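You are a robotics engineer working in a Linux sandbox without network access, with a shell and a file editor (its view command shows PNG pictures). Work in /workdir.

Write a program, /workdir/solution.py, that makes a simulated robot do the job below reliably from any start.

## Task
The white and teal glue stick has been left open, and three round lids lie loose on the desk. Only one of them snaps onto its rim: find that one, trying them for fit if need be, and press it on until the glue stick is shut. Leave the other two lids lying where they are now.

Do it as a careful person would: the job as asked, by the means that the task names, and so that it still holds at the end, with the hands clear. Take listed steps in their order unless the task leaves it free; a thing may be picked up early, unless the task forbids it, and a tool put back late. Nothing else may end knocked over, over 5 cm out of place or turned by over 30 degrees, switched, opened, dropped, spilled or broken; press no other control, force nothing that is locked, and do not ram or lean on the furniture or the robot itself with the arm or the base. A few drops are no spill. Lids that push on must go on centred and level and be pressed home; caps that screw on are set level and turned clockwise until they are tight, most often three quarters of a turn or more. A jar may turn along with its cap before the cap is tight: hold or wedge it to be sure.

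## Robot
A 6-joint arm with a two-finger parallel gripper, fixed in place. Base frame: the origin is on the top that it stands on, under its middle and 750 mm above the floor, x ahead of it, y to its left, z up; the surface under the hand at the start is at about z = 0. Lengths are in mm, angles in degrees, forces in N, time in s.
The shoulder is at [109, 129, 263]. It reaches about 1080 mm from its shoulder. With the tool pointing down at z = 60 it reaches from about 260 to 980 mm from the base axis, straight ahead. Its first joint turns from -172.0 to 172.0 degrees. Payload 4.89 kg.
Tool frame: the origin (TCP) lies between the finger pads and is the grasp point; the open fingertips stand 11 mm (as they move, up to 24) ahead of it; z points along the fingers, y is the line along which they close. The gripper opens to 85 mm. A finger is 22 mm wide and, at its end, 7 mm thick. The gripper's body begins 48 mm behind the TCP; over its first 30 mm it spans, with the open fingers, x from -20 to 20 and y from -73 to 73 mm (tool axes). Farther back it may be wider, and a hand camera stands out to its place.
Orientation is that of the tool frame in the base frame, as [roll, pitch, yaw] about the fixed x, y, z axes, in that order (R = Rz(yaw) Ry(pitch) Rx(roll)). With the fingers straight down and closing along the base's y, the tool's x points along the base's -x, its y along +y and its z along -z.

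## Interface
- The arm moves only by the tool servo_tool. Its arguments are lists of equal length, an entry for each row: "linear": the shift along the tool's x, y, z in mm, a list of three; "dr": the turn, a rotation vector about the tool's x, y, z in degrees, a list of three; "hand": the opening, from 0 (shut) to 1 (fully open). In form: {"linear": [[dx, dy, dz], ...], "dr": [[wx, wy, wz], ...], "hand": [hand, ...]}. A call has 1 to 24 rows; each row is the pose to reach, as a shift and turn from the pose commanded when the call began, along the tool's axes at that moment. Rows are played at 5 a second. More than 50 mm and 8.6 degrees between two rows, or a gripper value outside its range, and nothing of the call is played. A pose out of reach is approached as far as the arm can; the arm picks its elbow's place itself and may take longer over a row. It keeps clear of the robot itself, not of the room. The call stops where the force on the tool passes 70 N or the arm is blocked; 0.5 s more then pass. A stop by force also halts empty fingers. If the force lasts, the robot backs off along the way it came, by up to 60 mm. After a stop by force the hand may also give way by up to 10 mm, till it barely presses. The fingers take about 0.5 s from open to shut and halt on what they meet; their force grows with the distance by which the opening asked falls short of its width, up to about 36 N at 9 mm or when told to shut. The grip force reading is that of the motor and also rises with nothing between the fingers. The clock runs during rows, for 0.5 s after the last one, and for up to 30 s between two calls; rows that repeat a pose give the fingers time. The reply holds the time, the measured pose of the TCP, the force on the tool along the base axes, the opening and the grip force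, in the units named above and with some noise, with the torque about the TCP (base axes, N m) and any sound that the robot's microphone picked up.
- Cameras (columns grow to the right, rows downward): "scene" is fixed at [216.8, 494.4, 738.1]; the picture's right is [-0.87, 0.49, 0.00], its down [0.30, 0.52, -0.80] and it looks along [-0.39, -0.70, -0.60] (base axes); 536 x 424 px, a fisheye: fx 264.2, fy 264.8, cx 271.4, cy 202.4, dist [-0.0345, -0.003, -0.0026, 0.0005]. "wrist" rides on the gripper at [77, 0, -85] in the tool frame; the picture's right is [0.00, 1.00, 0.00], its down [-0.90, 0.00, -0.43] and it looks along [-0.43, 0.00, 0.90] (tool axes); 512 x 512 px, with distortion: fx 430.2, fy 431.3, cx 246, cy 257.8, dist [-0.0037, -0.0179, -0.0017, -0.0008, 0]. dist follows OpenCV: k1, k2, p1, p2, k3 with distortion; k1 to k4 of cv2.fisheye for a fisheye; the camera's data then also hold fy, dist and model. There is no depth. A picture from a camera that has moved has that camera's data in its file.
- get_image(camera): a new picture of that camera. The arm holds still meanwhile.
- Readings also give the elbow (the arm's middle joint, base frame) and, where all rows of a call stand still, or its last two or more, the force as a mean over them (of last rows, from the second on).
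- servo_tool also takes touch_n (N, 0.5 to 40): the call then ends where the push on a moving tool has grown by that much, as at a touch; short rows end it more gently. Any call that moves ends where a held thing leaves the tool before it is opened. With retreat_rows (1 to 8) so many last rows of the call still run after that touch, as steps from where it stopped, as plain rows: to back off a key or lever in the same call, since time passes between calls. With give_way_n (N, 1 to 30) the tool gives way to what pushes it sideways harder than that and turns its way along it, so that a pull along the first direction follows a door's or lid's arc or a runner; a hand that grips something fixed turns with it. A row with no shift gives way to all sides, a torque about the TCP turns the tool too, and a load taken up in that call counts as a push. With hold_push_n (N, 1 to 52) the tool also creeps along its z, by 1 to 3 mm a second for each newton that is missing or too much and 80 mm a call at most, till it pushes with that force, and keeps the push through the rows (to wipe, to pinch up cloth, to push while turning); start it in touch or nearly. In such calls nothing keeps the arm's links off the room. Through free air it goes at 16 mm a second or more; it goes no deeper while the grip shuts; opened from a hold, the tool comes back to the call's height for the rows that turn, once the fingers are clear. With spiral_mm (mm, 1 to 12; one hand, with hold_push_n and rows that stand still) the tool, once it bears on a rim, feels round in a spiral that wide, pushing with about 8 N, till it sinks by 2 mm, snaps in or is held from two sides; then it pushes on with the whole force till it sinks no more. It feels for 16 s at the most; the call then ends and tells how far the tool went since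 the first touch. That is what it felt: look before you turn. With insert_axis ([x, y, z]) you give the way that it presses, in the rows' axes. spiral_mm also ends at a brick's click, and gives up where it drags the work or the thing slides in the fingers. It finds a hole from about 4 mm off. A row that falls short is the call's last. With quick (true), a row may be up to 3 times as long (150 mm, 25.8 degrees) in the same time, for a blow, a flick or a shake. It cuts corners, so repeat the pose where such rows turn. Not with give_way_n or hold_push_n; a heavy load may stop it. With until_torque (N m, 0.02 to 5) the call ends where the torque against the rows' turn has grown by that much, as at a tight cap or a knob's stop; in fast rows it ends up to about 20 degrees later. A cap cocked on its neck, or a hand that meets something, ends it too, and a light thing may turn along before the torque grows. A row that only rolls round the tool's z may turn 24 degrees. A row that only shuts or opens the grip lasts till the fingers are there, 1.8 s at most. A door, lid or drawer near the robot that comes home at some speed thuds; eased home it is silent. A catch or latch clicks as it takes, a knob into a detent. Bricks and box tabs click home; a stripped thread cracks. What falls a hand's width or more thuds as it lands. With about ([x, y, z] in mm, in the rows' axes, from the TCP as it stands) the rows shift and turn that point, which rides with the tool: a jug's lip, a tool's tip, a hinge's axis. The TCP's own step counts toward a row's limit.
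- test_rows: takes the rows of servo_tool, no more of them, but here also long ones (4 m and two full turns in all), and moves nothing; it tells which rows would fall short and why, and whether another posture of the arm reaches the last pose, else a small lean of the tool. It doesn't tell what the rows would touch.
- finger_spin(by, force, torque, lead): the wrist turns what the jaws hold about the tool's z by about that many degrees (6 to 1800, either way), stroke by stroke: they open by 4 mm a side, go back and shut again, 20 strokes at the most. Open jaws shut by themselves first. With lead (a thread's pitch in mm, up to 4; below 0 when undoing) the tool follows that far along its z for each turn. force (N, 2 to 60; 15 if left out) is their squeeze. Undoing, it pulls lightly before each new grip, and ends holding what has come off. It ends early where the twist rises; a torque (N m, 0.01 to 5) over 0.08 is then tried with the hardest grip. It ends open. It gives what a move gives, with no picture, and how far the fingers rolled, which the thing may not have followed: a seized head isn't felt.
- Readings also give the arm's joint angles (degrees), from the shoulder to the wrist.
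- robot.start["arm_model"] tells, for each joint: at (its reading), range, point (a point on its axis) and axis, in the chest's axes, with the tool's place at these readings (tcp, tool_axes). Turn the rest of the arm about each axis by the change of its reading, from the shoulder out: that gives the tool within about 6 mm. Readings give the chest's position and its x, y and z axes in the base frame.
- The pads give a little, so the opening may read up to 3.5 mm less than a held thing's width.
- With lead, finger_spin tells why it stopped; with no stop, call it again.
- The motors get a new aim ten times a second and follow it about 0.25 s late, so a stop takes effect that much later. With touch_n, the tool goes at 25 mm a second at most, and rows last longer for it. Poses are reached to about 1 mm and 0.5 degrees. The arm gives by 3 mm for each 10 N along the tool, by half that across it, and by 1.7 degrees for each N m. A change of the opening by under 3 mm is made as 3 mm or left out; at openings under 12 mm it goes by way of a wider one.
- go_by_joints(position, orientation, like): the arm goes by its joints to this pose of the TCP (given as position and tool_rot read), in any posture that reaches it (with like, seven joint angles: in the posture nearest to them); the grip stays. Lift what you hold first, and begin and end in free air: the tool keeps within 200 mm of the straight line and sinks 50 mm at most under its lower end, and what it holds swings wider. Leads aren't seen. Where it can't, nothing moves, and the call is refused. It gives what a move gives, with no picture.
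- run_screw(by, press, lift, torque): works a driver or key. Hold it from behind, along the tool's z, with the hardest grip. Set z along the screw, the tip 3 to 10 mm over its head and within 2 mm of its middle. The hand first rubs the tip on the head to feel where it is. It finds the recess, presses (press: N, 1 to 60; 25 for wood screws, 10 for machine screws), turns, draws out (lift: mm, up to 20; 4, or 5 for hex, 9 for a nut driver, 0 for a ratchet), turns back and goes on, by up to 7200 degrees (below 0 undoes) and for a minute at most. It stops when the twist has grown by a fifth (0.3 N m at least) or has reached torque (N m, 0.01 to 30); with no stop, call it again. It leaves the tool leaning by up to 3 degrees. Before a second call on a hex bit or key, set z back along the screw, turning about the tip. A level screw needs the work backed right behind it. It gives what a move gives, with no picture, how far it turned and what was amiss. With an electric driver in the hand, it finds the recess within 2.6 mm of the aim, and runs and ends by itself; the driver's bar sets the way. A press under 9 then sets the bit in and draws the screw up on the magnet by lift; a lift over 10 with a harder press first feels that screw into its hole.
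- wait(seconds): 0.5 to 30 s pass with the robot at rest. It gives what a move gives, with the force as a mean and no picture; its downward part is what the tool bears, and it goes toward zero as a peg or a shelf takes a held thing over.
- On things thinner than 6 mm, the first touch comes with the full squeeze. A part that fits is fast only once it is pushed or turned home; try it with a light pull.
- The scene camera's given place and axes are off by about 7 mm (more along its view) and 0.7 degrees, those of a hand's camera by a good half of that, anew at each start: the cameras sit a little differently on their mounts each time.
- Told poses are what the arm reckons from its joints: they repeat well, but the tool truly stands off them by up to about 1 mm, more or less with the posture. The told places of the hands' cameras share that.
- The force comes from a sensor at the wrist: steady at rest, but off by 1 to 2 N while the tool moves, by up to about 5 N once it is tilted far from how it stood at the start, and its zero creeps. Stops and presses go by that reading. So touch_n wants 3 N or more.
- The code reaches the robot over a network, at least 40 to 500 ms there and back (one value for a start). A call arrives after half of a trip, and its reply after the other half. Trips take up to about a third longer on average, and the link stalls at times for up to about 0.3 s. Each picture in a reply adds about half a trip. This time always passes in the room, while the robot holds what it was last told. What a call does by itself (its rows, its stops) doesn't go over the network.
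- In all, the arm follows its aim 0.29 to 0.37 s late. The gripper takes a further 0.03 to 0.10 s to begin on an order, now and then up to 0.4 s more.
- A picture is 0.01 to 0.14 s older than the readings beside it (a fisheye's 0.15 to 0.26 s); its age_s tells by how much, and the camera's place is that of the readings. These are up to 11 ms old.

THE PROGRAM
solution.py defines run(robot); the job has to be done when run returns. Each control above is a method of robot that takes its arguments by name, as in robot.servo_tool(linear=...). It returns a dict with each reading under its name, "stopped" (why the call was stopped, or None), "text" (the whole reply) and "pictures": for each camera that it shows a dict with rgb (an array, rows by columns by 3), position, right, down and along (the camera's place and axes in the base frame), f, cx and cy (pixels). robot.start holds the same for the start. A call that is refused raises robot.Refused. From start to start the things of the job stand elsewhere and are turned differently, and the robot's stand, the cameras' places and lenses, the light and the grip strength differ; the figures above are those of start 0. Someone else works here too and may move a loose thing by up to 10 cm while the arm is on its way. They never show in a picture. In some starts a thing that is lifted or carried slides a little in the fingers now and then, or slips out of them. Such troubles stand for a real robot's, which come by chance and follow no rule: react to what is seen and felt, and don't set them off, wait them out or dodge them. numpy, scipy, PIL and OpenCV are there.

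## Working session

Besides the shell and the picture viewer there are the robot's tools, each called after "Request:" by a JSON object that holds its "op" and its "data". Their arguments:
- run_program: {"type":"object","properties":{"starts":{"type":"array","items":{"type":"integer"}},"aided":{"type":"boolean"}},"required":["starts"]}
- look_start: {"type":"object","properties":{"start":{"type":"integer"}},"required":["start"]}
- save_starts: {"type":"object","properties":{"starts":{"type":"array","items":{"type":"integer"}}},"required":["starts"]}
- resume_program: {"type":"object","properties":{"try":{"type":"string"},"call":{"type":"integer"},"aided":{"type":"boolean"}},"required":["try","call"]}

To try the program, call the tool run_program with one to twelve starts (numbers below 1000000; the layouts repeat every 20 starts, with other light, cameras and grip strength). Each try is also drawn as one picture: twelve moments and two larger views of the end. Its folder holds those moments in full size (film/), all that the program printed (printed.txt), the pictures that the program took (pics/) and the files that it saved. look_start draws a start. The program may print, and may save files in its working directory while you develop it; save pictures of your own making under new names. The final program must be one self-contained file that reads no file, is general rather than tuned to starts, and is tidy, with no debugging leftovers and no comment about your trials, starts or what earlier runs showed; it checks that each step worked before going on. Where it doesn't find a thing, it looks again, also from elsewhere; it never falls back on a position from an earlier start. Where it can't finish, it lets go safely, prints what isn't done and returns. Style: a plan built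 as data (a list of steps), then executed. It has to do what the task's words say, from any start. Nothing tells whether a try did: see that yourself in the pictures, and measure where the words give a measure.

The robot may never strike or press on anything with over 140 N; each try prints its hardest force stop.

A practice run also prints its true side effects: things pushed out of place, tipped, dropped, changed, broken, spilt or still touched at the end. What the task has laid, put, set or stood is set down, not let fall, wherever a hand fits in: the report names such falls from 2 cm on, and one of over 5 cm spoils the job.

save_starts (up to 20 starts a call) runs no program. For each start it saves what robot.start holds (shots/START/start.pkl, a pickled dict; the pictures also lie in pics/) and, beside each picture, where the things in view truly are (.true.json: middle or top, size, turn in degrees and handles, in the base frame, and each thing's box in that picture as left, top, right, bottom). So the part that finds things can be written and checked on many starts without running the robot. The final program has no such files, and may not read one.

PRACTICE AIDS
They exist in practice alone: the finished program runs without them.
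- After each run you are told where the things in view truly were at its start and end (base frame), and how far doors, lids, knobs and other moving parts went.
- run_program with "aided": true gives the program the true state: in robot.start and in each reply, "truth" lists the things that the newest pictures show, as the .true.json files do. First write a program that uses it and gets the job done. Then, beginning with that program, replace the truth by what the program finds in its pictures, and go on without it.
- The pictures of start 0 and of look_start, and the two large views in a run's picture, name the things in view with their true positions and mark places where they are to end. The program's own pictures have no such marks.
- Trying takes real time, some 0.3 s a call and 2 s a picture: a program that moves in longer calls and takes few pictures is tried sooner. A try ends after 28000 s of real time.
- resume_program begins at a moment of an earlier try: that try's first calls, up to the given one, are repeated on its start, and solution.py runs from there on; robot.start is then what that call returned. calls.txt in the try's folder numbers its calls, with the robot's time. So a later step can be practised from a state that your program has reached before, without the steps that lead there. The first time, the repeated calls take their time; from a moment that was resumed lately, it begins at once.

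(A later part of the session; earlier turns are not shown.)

View /tmp/m_scene_0.jpg

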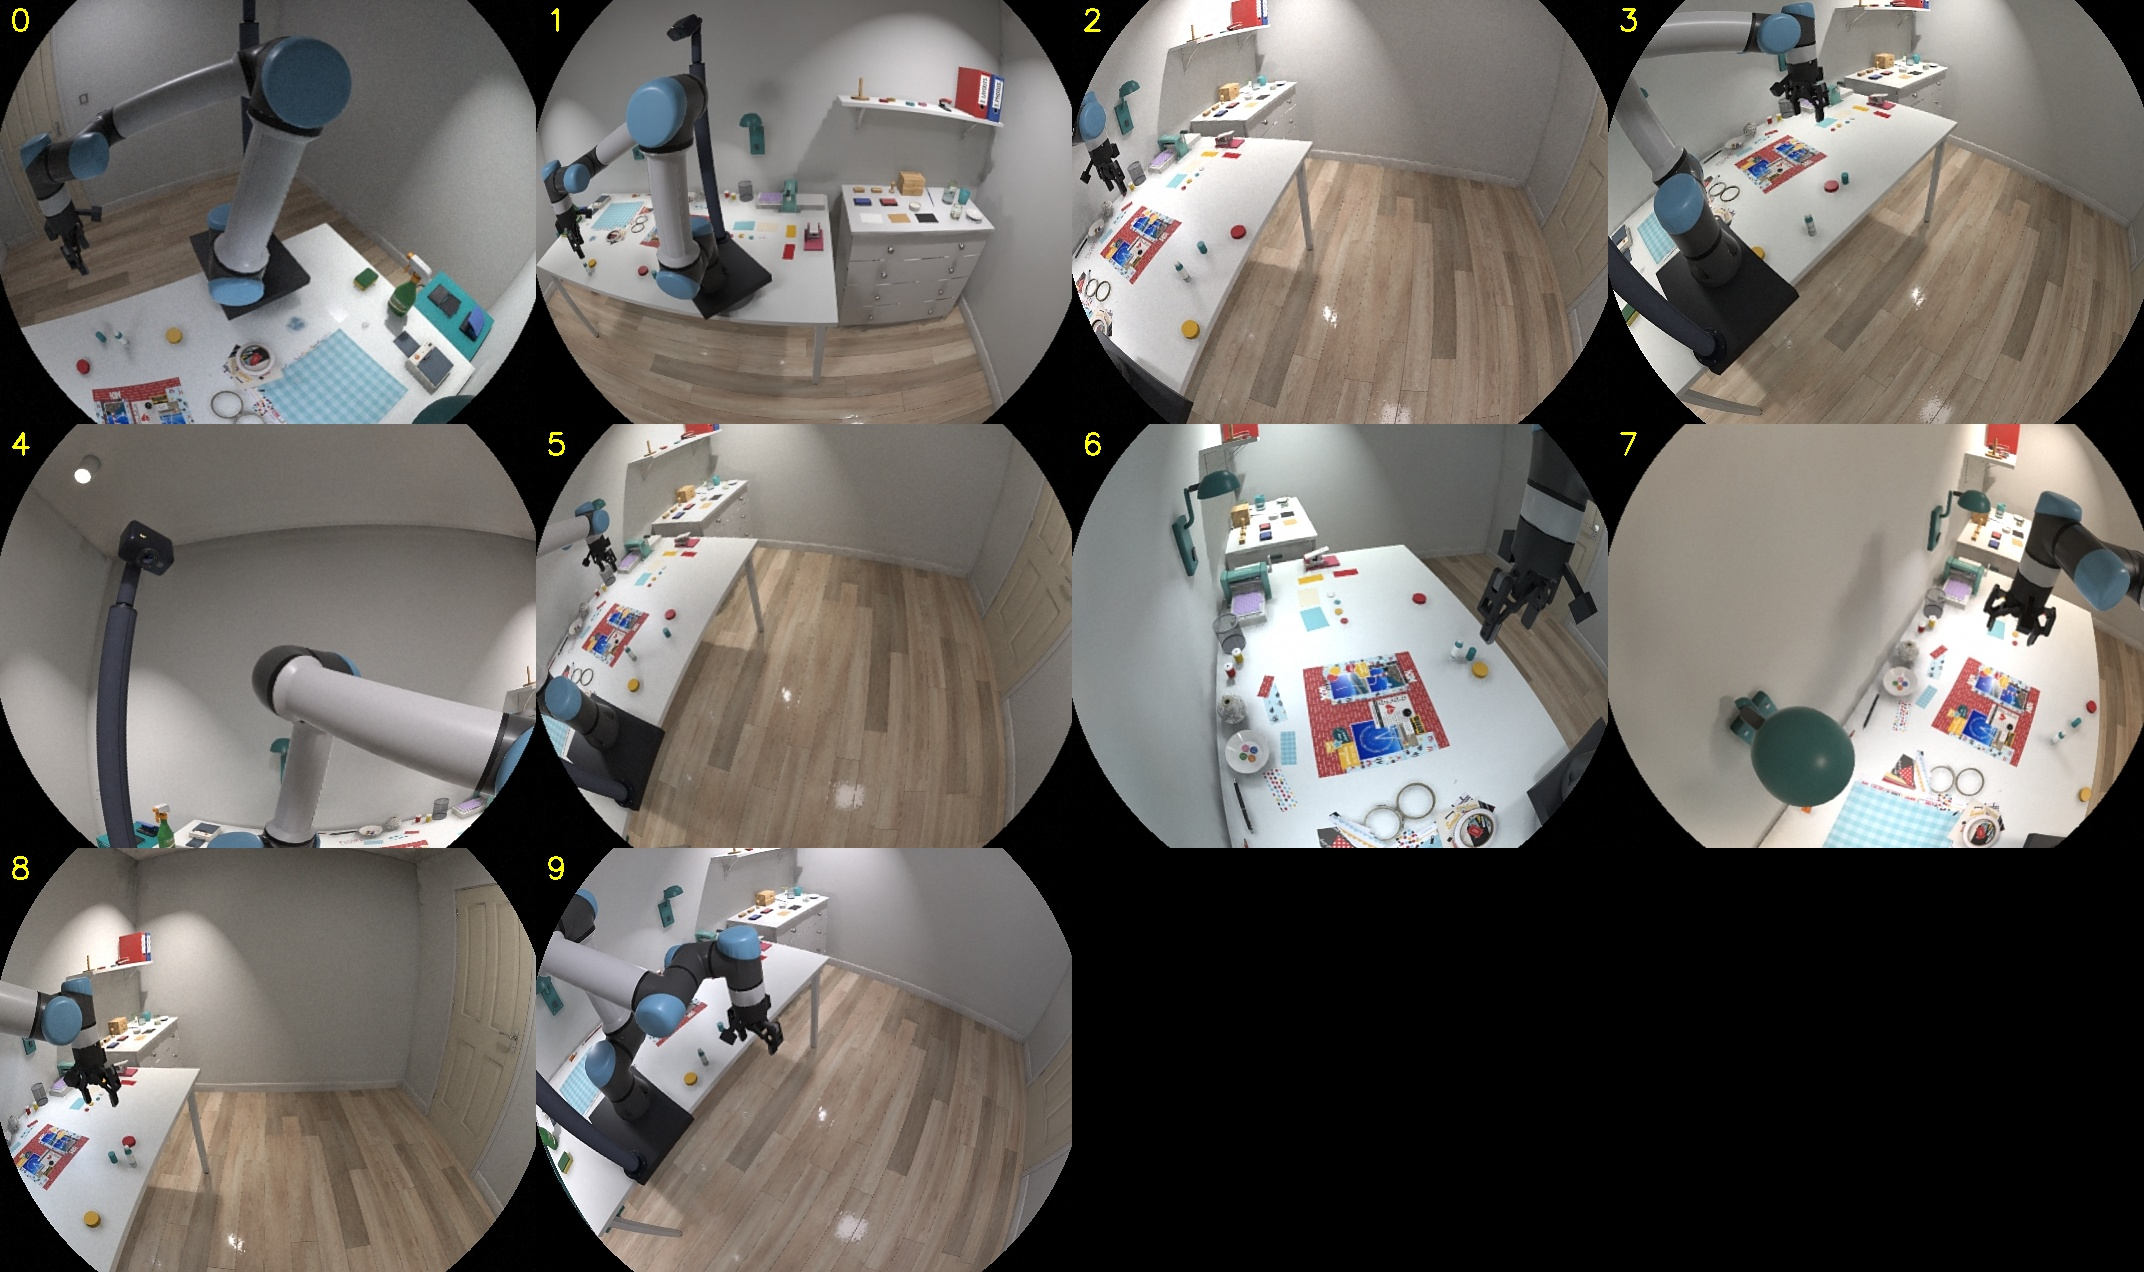

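View /tmp/m_wrist_0.jpg

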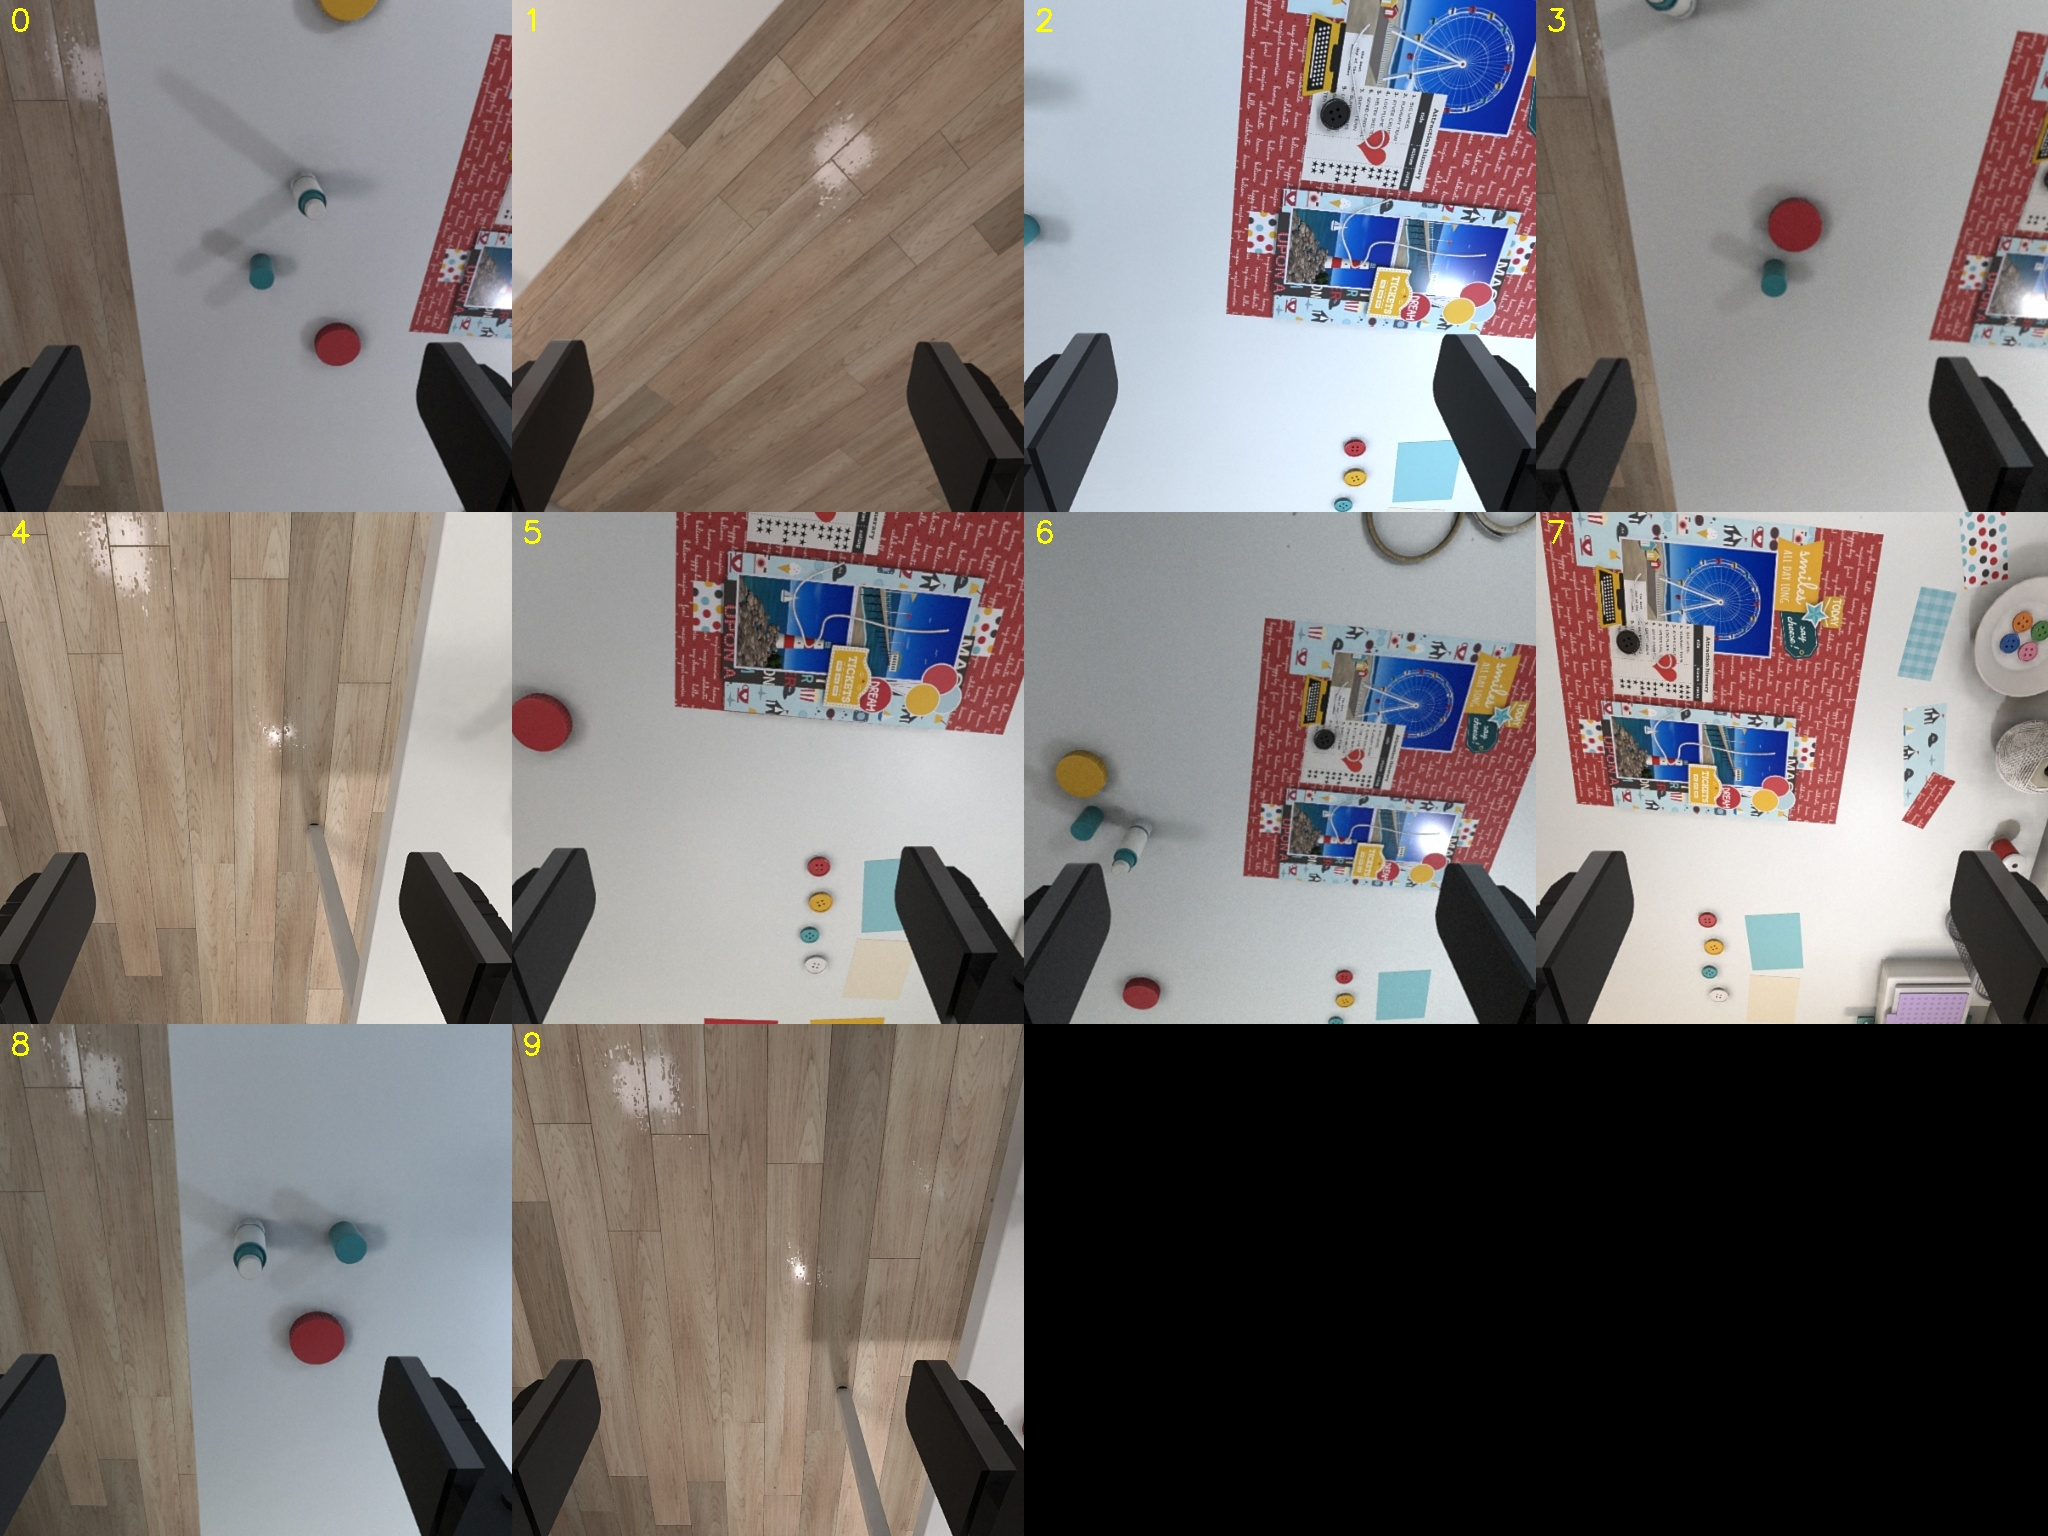

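View /tmp/m_scene_10.jpg

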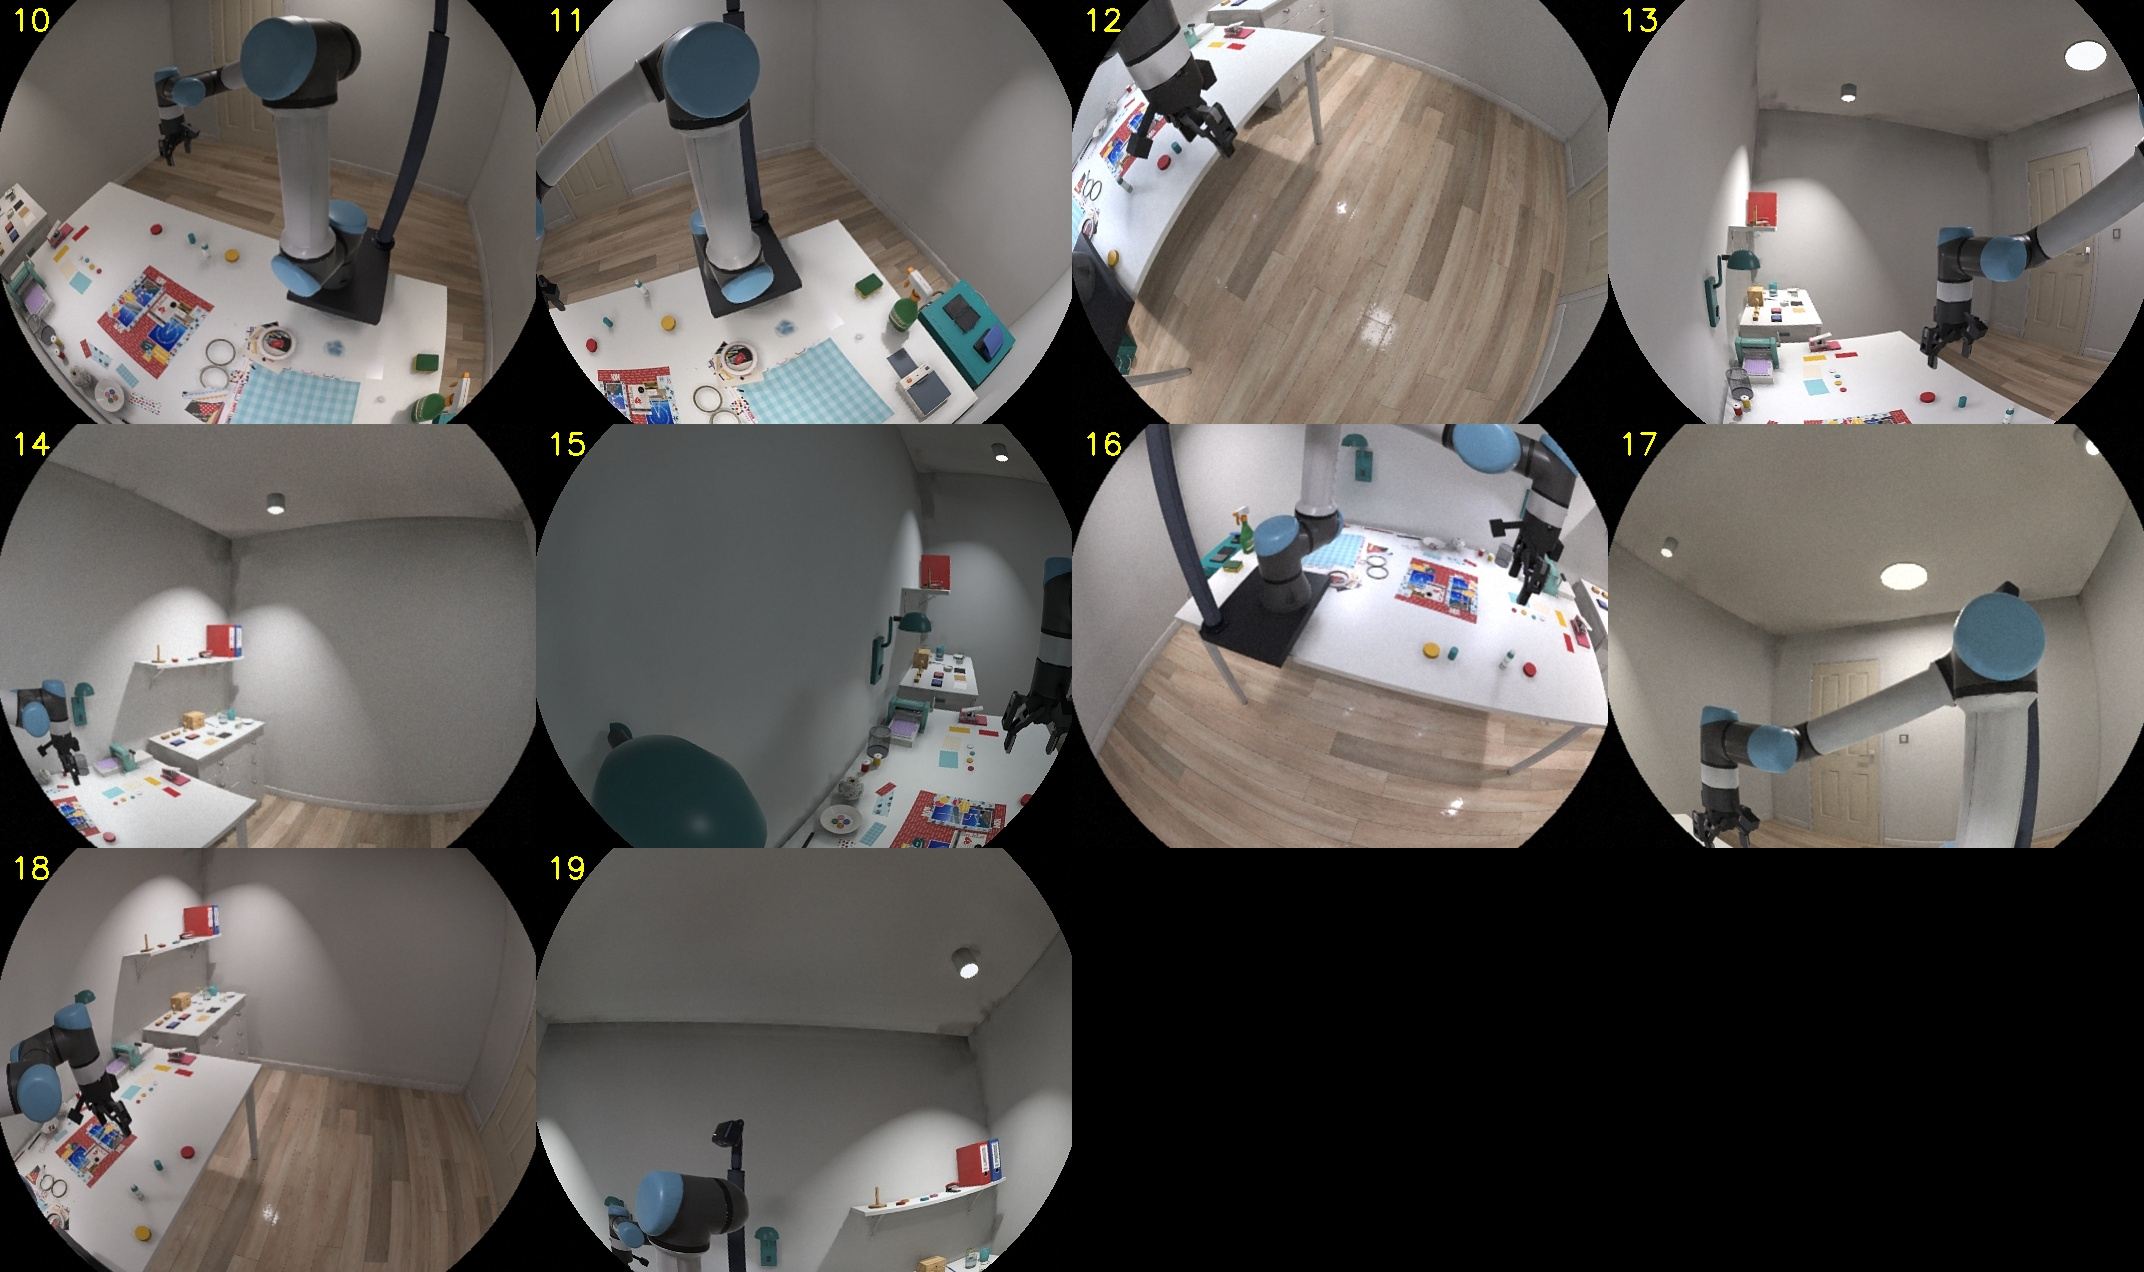

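View /tmp/m_wrist_10.jpg

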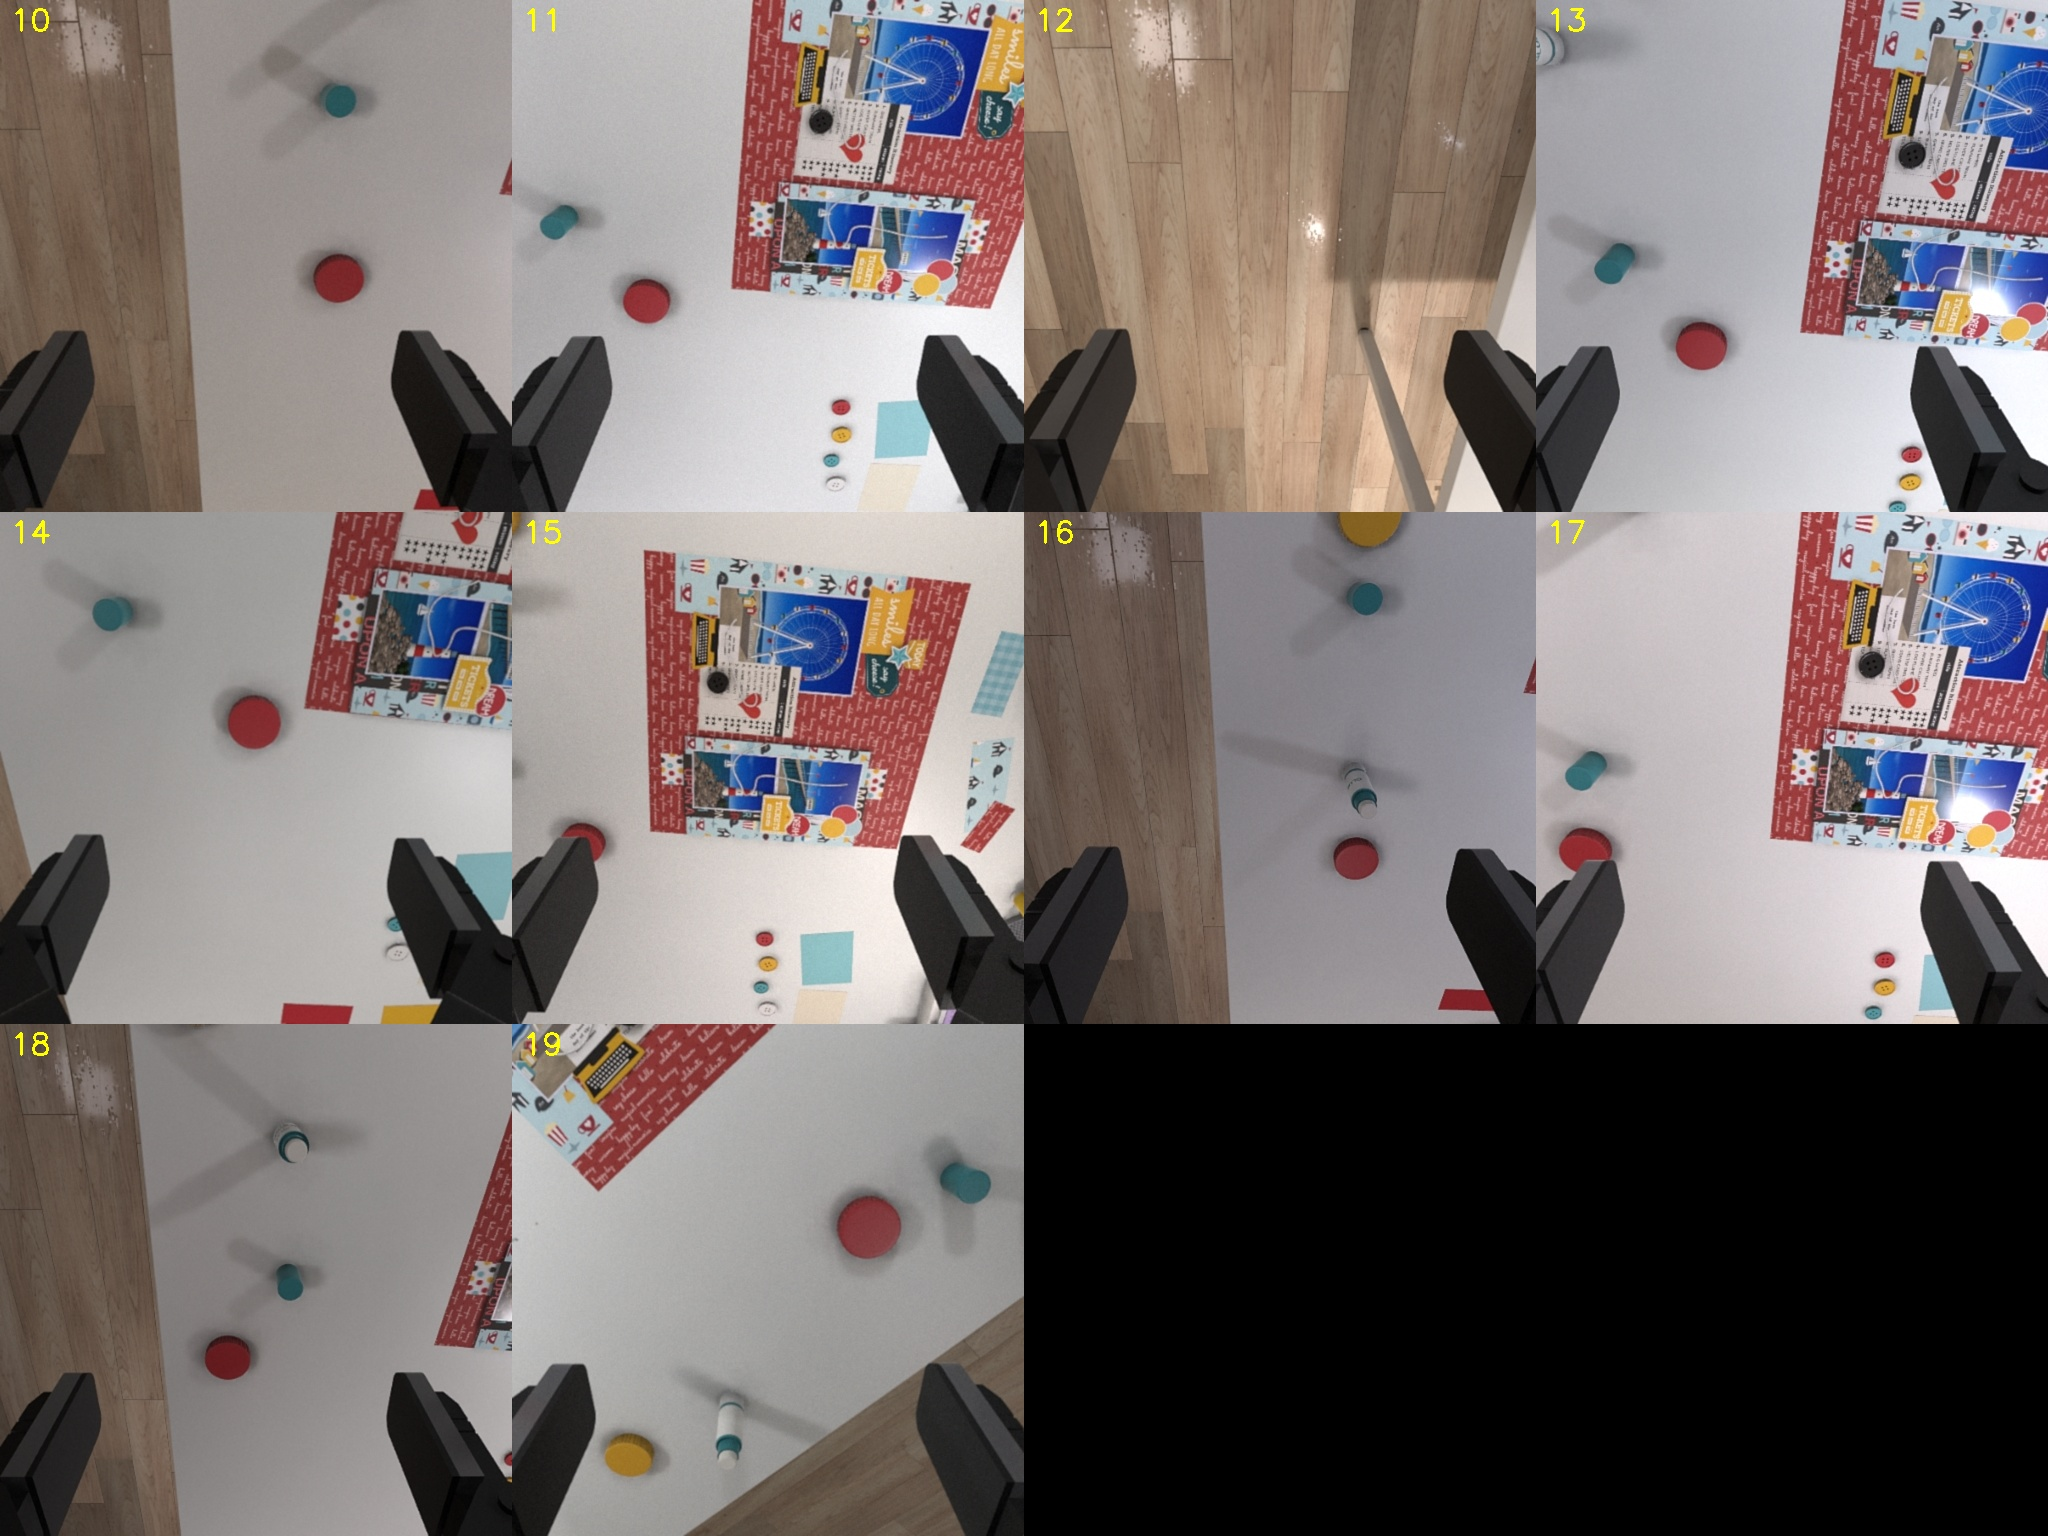

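```bash
mkdir -p /workdir/dev; cd /workdir; cat > dev/base.py <<'EOF'
import numpy as np, cv2, pickle
from scipy.spatial.transform import Rotation as Rot

def rot_of(r): return Rot.from_euler('xyz', r['tool_rot'], degrees=True).as_matrix()
def down(yaw=0., lean=0.):
    return (Rot.from_euler('z', yaw, degrees=True)*Rot.from_euler('y', -lean, degrees=True)).as_matrix() @ np.diag([-1.,1,-1])
CAM=np.array([77.,0,-85]); ALONG=np.array([-.432,0,.902])
class Arm:
    def __init__(s, robot):
        s.robot=robot; s.r=robot.start; s.hand=1.; s.shots=[]
    @property
    def p(s): return np.array(s.r['position'],float)
    @property
    def R(s): return rot_of(s.r)
    def move(s,p,R=None,step=40,hand=None,still=1,**kw):
        if hand is not None: s.hand=hand
        R0=s.R; R=R0 if R is None else R
        d=R0.T@(np.array(p,float)-s.p); w=Rot.from_matrix(R0.T@R).as_rotvec(degrees=True)
        n=int(max(1,np.ceil(np.linalg.norm(d)/step),np.ceil(np.linalg.norm(w)/8)))
        if n>22:
            f=.5
            s.move(s.p+R0@d*f,R0@Rot.from_rotvec(w*f,degrees=True).as_matrix(),step,still=0,**kw)
            return s.move(p,R,step,still=still,**kw)
        fr=[(i+1)/n for i in range(n)]+[1.]*still
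        s.r=s.robot.servo_tool(linear=[(d*f).tolist() for f in fr],dr=[(w*f).tolist() for f in fr],hand=[s.hand]*len(fr),**kw)
        return s.r
    def shot(s,tag):
        r=s.robot.get_image(camera='wrist'); 
        s.shots.append((tag,{k:v for k,v in r.items()}))
        return r
    def look(s,pt,dist,yaw,lean=0):
        R=down(yaw,lean); s.move(np.array(pt)-R@(CAM+ALONG*dist),R)
    def say(s,tag):
        print(tag,'|',s.r['text'].replace('\n',' ; '), '| keys',list(s.r.keys()) if tag=='first' else '')
def truth(r,name):
    t=r['truth']; t=t['things'] if isinstance(t,dict) else t
    return [x for x in t if x['name']==name][0]
EOF
cat > dev/e1.py <<'EOF'
def run(robot):
    a=Arm(robot)
    st=np.array(truth(robot.start,'glue stick')['centre']); cp=np.array(truth(robot.start,'glue stick cap')['centre'])
    for yaw in (0,70,-70):
        a.look([st[0],st[1],50],230,yaw); a.say('first'); r=a.shot('stick'); print(r['text'], list(r.keys()))
    a.look([st[0],st[1],50],260,0,0)
    a.look([st[0],st[1],50],190,60,40); a.say('side'); a.shot('side')
    a.look([st[0],st[1],50],260,0,0)
    for yaw in (0,-70):
        a.look([cp[0],cp[1],20],250,yaw); a.say('cap'); a.shot('cap')
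    a.move([cp[0],cp[1],100],down(-25)); a.shot('above')
    a.move([cp[0],cp[1],25],down(-25),hand=.6,step=20); a.say('down'); a.shot('around')
    a.move(a.p,hand=.15,still=4); a.say('grip'); a.shot('grip')
    a.move([cp[0],cp[1],140],step=25); a.say('lift'); a.shot('lift')
    a.move([st[0],st[1],140],step=25); a.say('over'); a.shot('over')
    a.move([st[0],st[1],115],step=25); a.say('over'); r=a.shot('over'); print(r['truth'])
    for z in range(110,78,-3):
        a.move([st[0],st[1],z],still=2,touch_n=10); a.say('z%d'%z)
        if a.r['stopped']: break
    r=a.shot('touch'); print(r['truth'])
    a.move(a.p,still=10,hold_push_n=30,spiral_mm=3); a.say('press'); r=a.shot('pressed'); print(r['truth'])
    a.move(a.p,still=3,hand=.7); a.say('open')
    a.move(a.p+[0,0,60]); r=a.shot('end'); print(r['truth'])
    pickle.dump(a.shots,open('shots_e1.pkl','wb'))
EOF
cat dev/base.py dev/e1.py > solution.py
```

```text
(no output)
```

Request:
{"op": "run_program", "data": {"starts": [0], "aided": true}}

```text
start 0: the program ran to its end; ended at 68 s after 42 calls; force stops 0; side effects: none; picture: runs/002_start0/film.png
truly, at the start (base frame, mm): glue stick middle [484.0, 51.0, 41.0], turned 126.0 degrees; glue stick cap middle [570.0, 10.0, 18.0], turned 0.0 degrees; lid middle [320.0, 78.0, 8.0], turned 0.0 degrees; lid middle [670.0, 98.0, 8.0], turned 0.0 degrees; self-adhesive button middle [475.0, 271.0, 4.0], turned 20.0 degrees; short piece of twine middle [463.0, 291.0, 3.0]
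truly, at the end (base frame, mm): glue stick middle [485.0, 48.0, 41.0], turned 125.0 degrees; glue stick cap middle [485.0, 48.0, 80.0], turned 0.0 degrees; lid middle [320.0, 78.0, 8.0], turned 0.0 degrees; lid middle [670.0, 98.0, 8.0], turned 0.0 degrees; self-adhesive button middle [475.0, 271.0, 4.0], turned 20.0 degrees; short piece of twine middle [463.0, 291.0, 3.0]; heart sticker middle [500.0, 303.0, 2.0], turned 0.0 degrees; long piece of twine middle [580.0, 328.0, 5.0]; scrapbook page middle [520.0, 346.0, 2.0], turned -5.0 degrees; ticket booth sticker middle [631.0, 333.0, 6.0], turned 0.0 degrees; film strip paper middle [210.0, 243.0, 0.0], its own corners [[202.0, 216.0, 0.0], [234.0, 227.0, 0.0], [219.0, 270.0, 0.0], [186.0, 260.0, 0.0]], 100% lying open; paper camera middle [188.0, 243.0, 2.0], its own corners [[166.0, 225.0, 2.0], [192.0, 214.0, 2.0], [210.0, 261.0, 2.0], [185.0, 272.0, 3.0]], 100% lying open; brown tape roll middle [264.0, 337.0, 3.0], turned 0.0 degrees; black paper offcut middle [164.0, 216.0, 0.0], its own corners [[157.0, 175.0, 0.0], [199.0, 208.0, 0.0], [175.0, 254.0, 0.0], [123.0, 226.0, 0.0]], 100% lying open; round paper tag middle [171.0, 277.0, 3.0], its own corners [[152.0, 257.0, 2.0], [192.0, 257.0, 3.0], [190.0, 297.0, 4.0], [149.0, 297.0, 3.0]], 100% lying open; seat ticket middle [139.0, 242.0, 2.0], its own corners [[117.0, 230.0, 2.0], [164.0, 235.0, 2.0], [161.0, 252.0, 2.0], [114.0, 251.0, 2.0]], 100% lying open
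0, 15.0]}, {'name': 'self-adhesive button', 'centre': [475.0, 271.0, 4.0], 'size': [23.0, 23.0, 5.0], 'yaw': 20.0, 'tilt': 0, 'foot_top_z': [2.0, 7.0]}, {'name': 'short piece of twine', 'centre': [463.0, 291.0, 3.0], 'corners': [[498.0, 309.0, 3.0], [414.0, 291.0, 3.0], [423.0, 284.0, 3.0], [499.0, 301.0, 3.0]], 'top_z': 3.0}, {'name': 'heart sticker', 'centre': [500.0, 303.0, 2.0], 'size': [27.0, 25.0, 0.0], 'yaw': 0.0, 'tilt': 0, 'foot_top_z': [2.0, 2.0]}, {'name': 'long piece of twine', 'centre': [580.0, 328.0, 5.0], 'corners': [[592.0, 413.0, 5.0], [592.0, 413.0, 5.0], [559.0, 288.0, 5.0], [605.0, 297.0, 5.0]], 'top_z': 5.0}, {'name': 'scrapbook page', 'centre': [520.0, 346.0, 2.0], 'size': [305.0, 305.0, 5.0], 'yaw': -5.0, 'tilt': 0, 'foot_top_z': [0.0, 5.0]}, {'name': 'ticket booth sticker', 'centre': [631.0, 333.0, 6.0], 'size': [55.0, 40.0, 2.0], 'yaw': 0.0, 'tilt': 0, 'foot_top_z': [5.0, 7.0]}, {'name': 'film strip paper', 'centre': [210.0, 243.0, 0.0], 'corners': [[219.0, 270.0, 0.0], [186.0, 260.0, 0.0], [202.0, 216.0, 0.0], [234.0, 227.0, 0.0]], 'top_z': 0.0, 'own_corners': [[202.0, 216.0, 0.0], [234.0, 227.0, 0.0], [219.0, 270.0, 0.0], [186.0, 260.0, 0.0]], 'lies_open': 1.0}, {'name': 'paper camera', 'centre': [188.0, 243.0, 2.0], 'corners': [[185.0, 272.0, 3.0], [166.0, 225.0, 2.0], [192.0, 214.0, 2.0], [210.0, 261.0, 2.0]], 'top_z': 3.0, 'own_corners': [[166.0, 225.0, 2.0], [192.0, 214.0, 2.0], [210.0, 261.0, 2.0], [185.0, 272.0, 3.0]], 'lies_open': 1.0}, {'name': 'brown tape roll', 'centre': [264.0, 337.0, 3.0], 'size': [85.0, 84.0, 6.0], 'yaw': 0.0, 'tilt': 0, 'foot_top_z': [0.0, 7.0]}, {'name': 'black paper offcut', 'centre': [164.0, 216.0, 0.0], 'corners': [[175.0, 254.0, 0.0], [123.0, 226.0, 0.0], [157.0, 175.0, 0.0], [199.0, 208.0, 0.0]], 'top_z': 0.0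, 'own_corners': [[157.0, 175.0, 0.0], [199.0, 208.0, 0.0], [175.0, 254.0, 0.0], [123.0, 226.0, 0.0]], 'lies_open': 1.0}, {'name': 'round paper tag', 'centre': [171.0, 277.0, 3.0], 'corners': [[158.0, 303.0, 4.0], [143.0, 272.0, 2.0], [183.0, 252.0, 3.0], [199.0, 283.0, 4.0]], 'top_z': 4.0, 'own_corners': [[152.0, 257.0, 2.0], [192.0, 257.0, 3.0], [190.0, 297.0, 4.0], [149.0, 297.0, 3.0]], 'lies_open': 1.0}, {'name': 'seat ticket', 'centre': [139.0, 242.0, 2.0], 'corners': [[161.0, 252.0, 2.0], [114.0, 251.0, 2.0], [117.0, 230.0, 2.0], [164.0, 235.0, 2.0]], 'top_z': 2.0, 'own_corners': [[117.0, 230.0, 2.0], [164.0, 235.0, 2.0], [161.0, 252.0, 2.0], [114.0, 251.0, 2.0]], 'lies_open': 1.0}]
```

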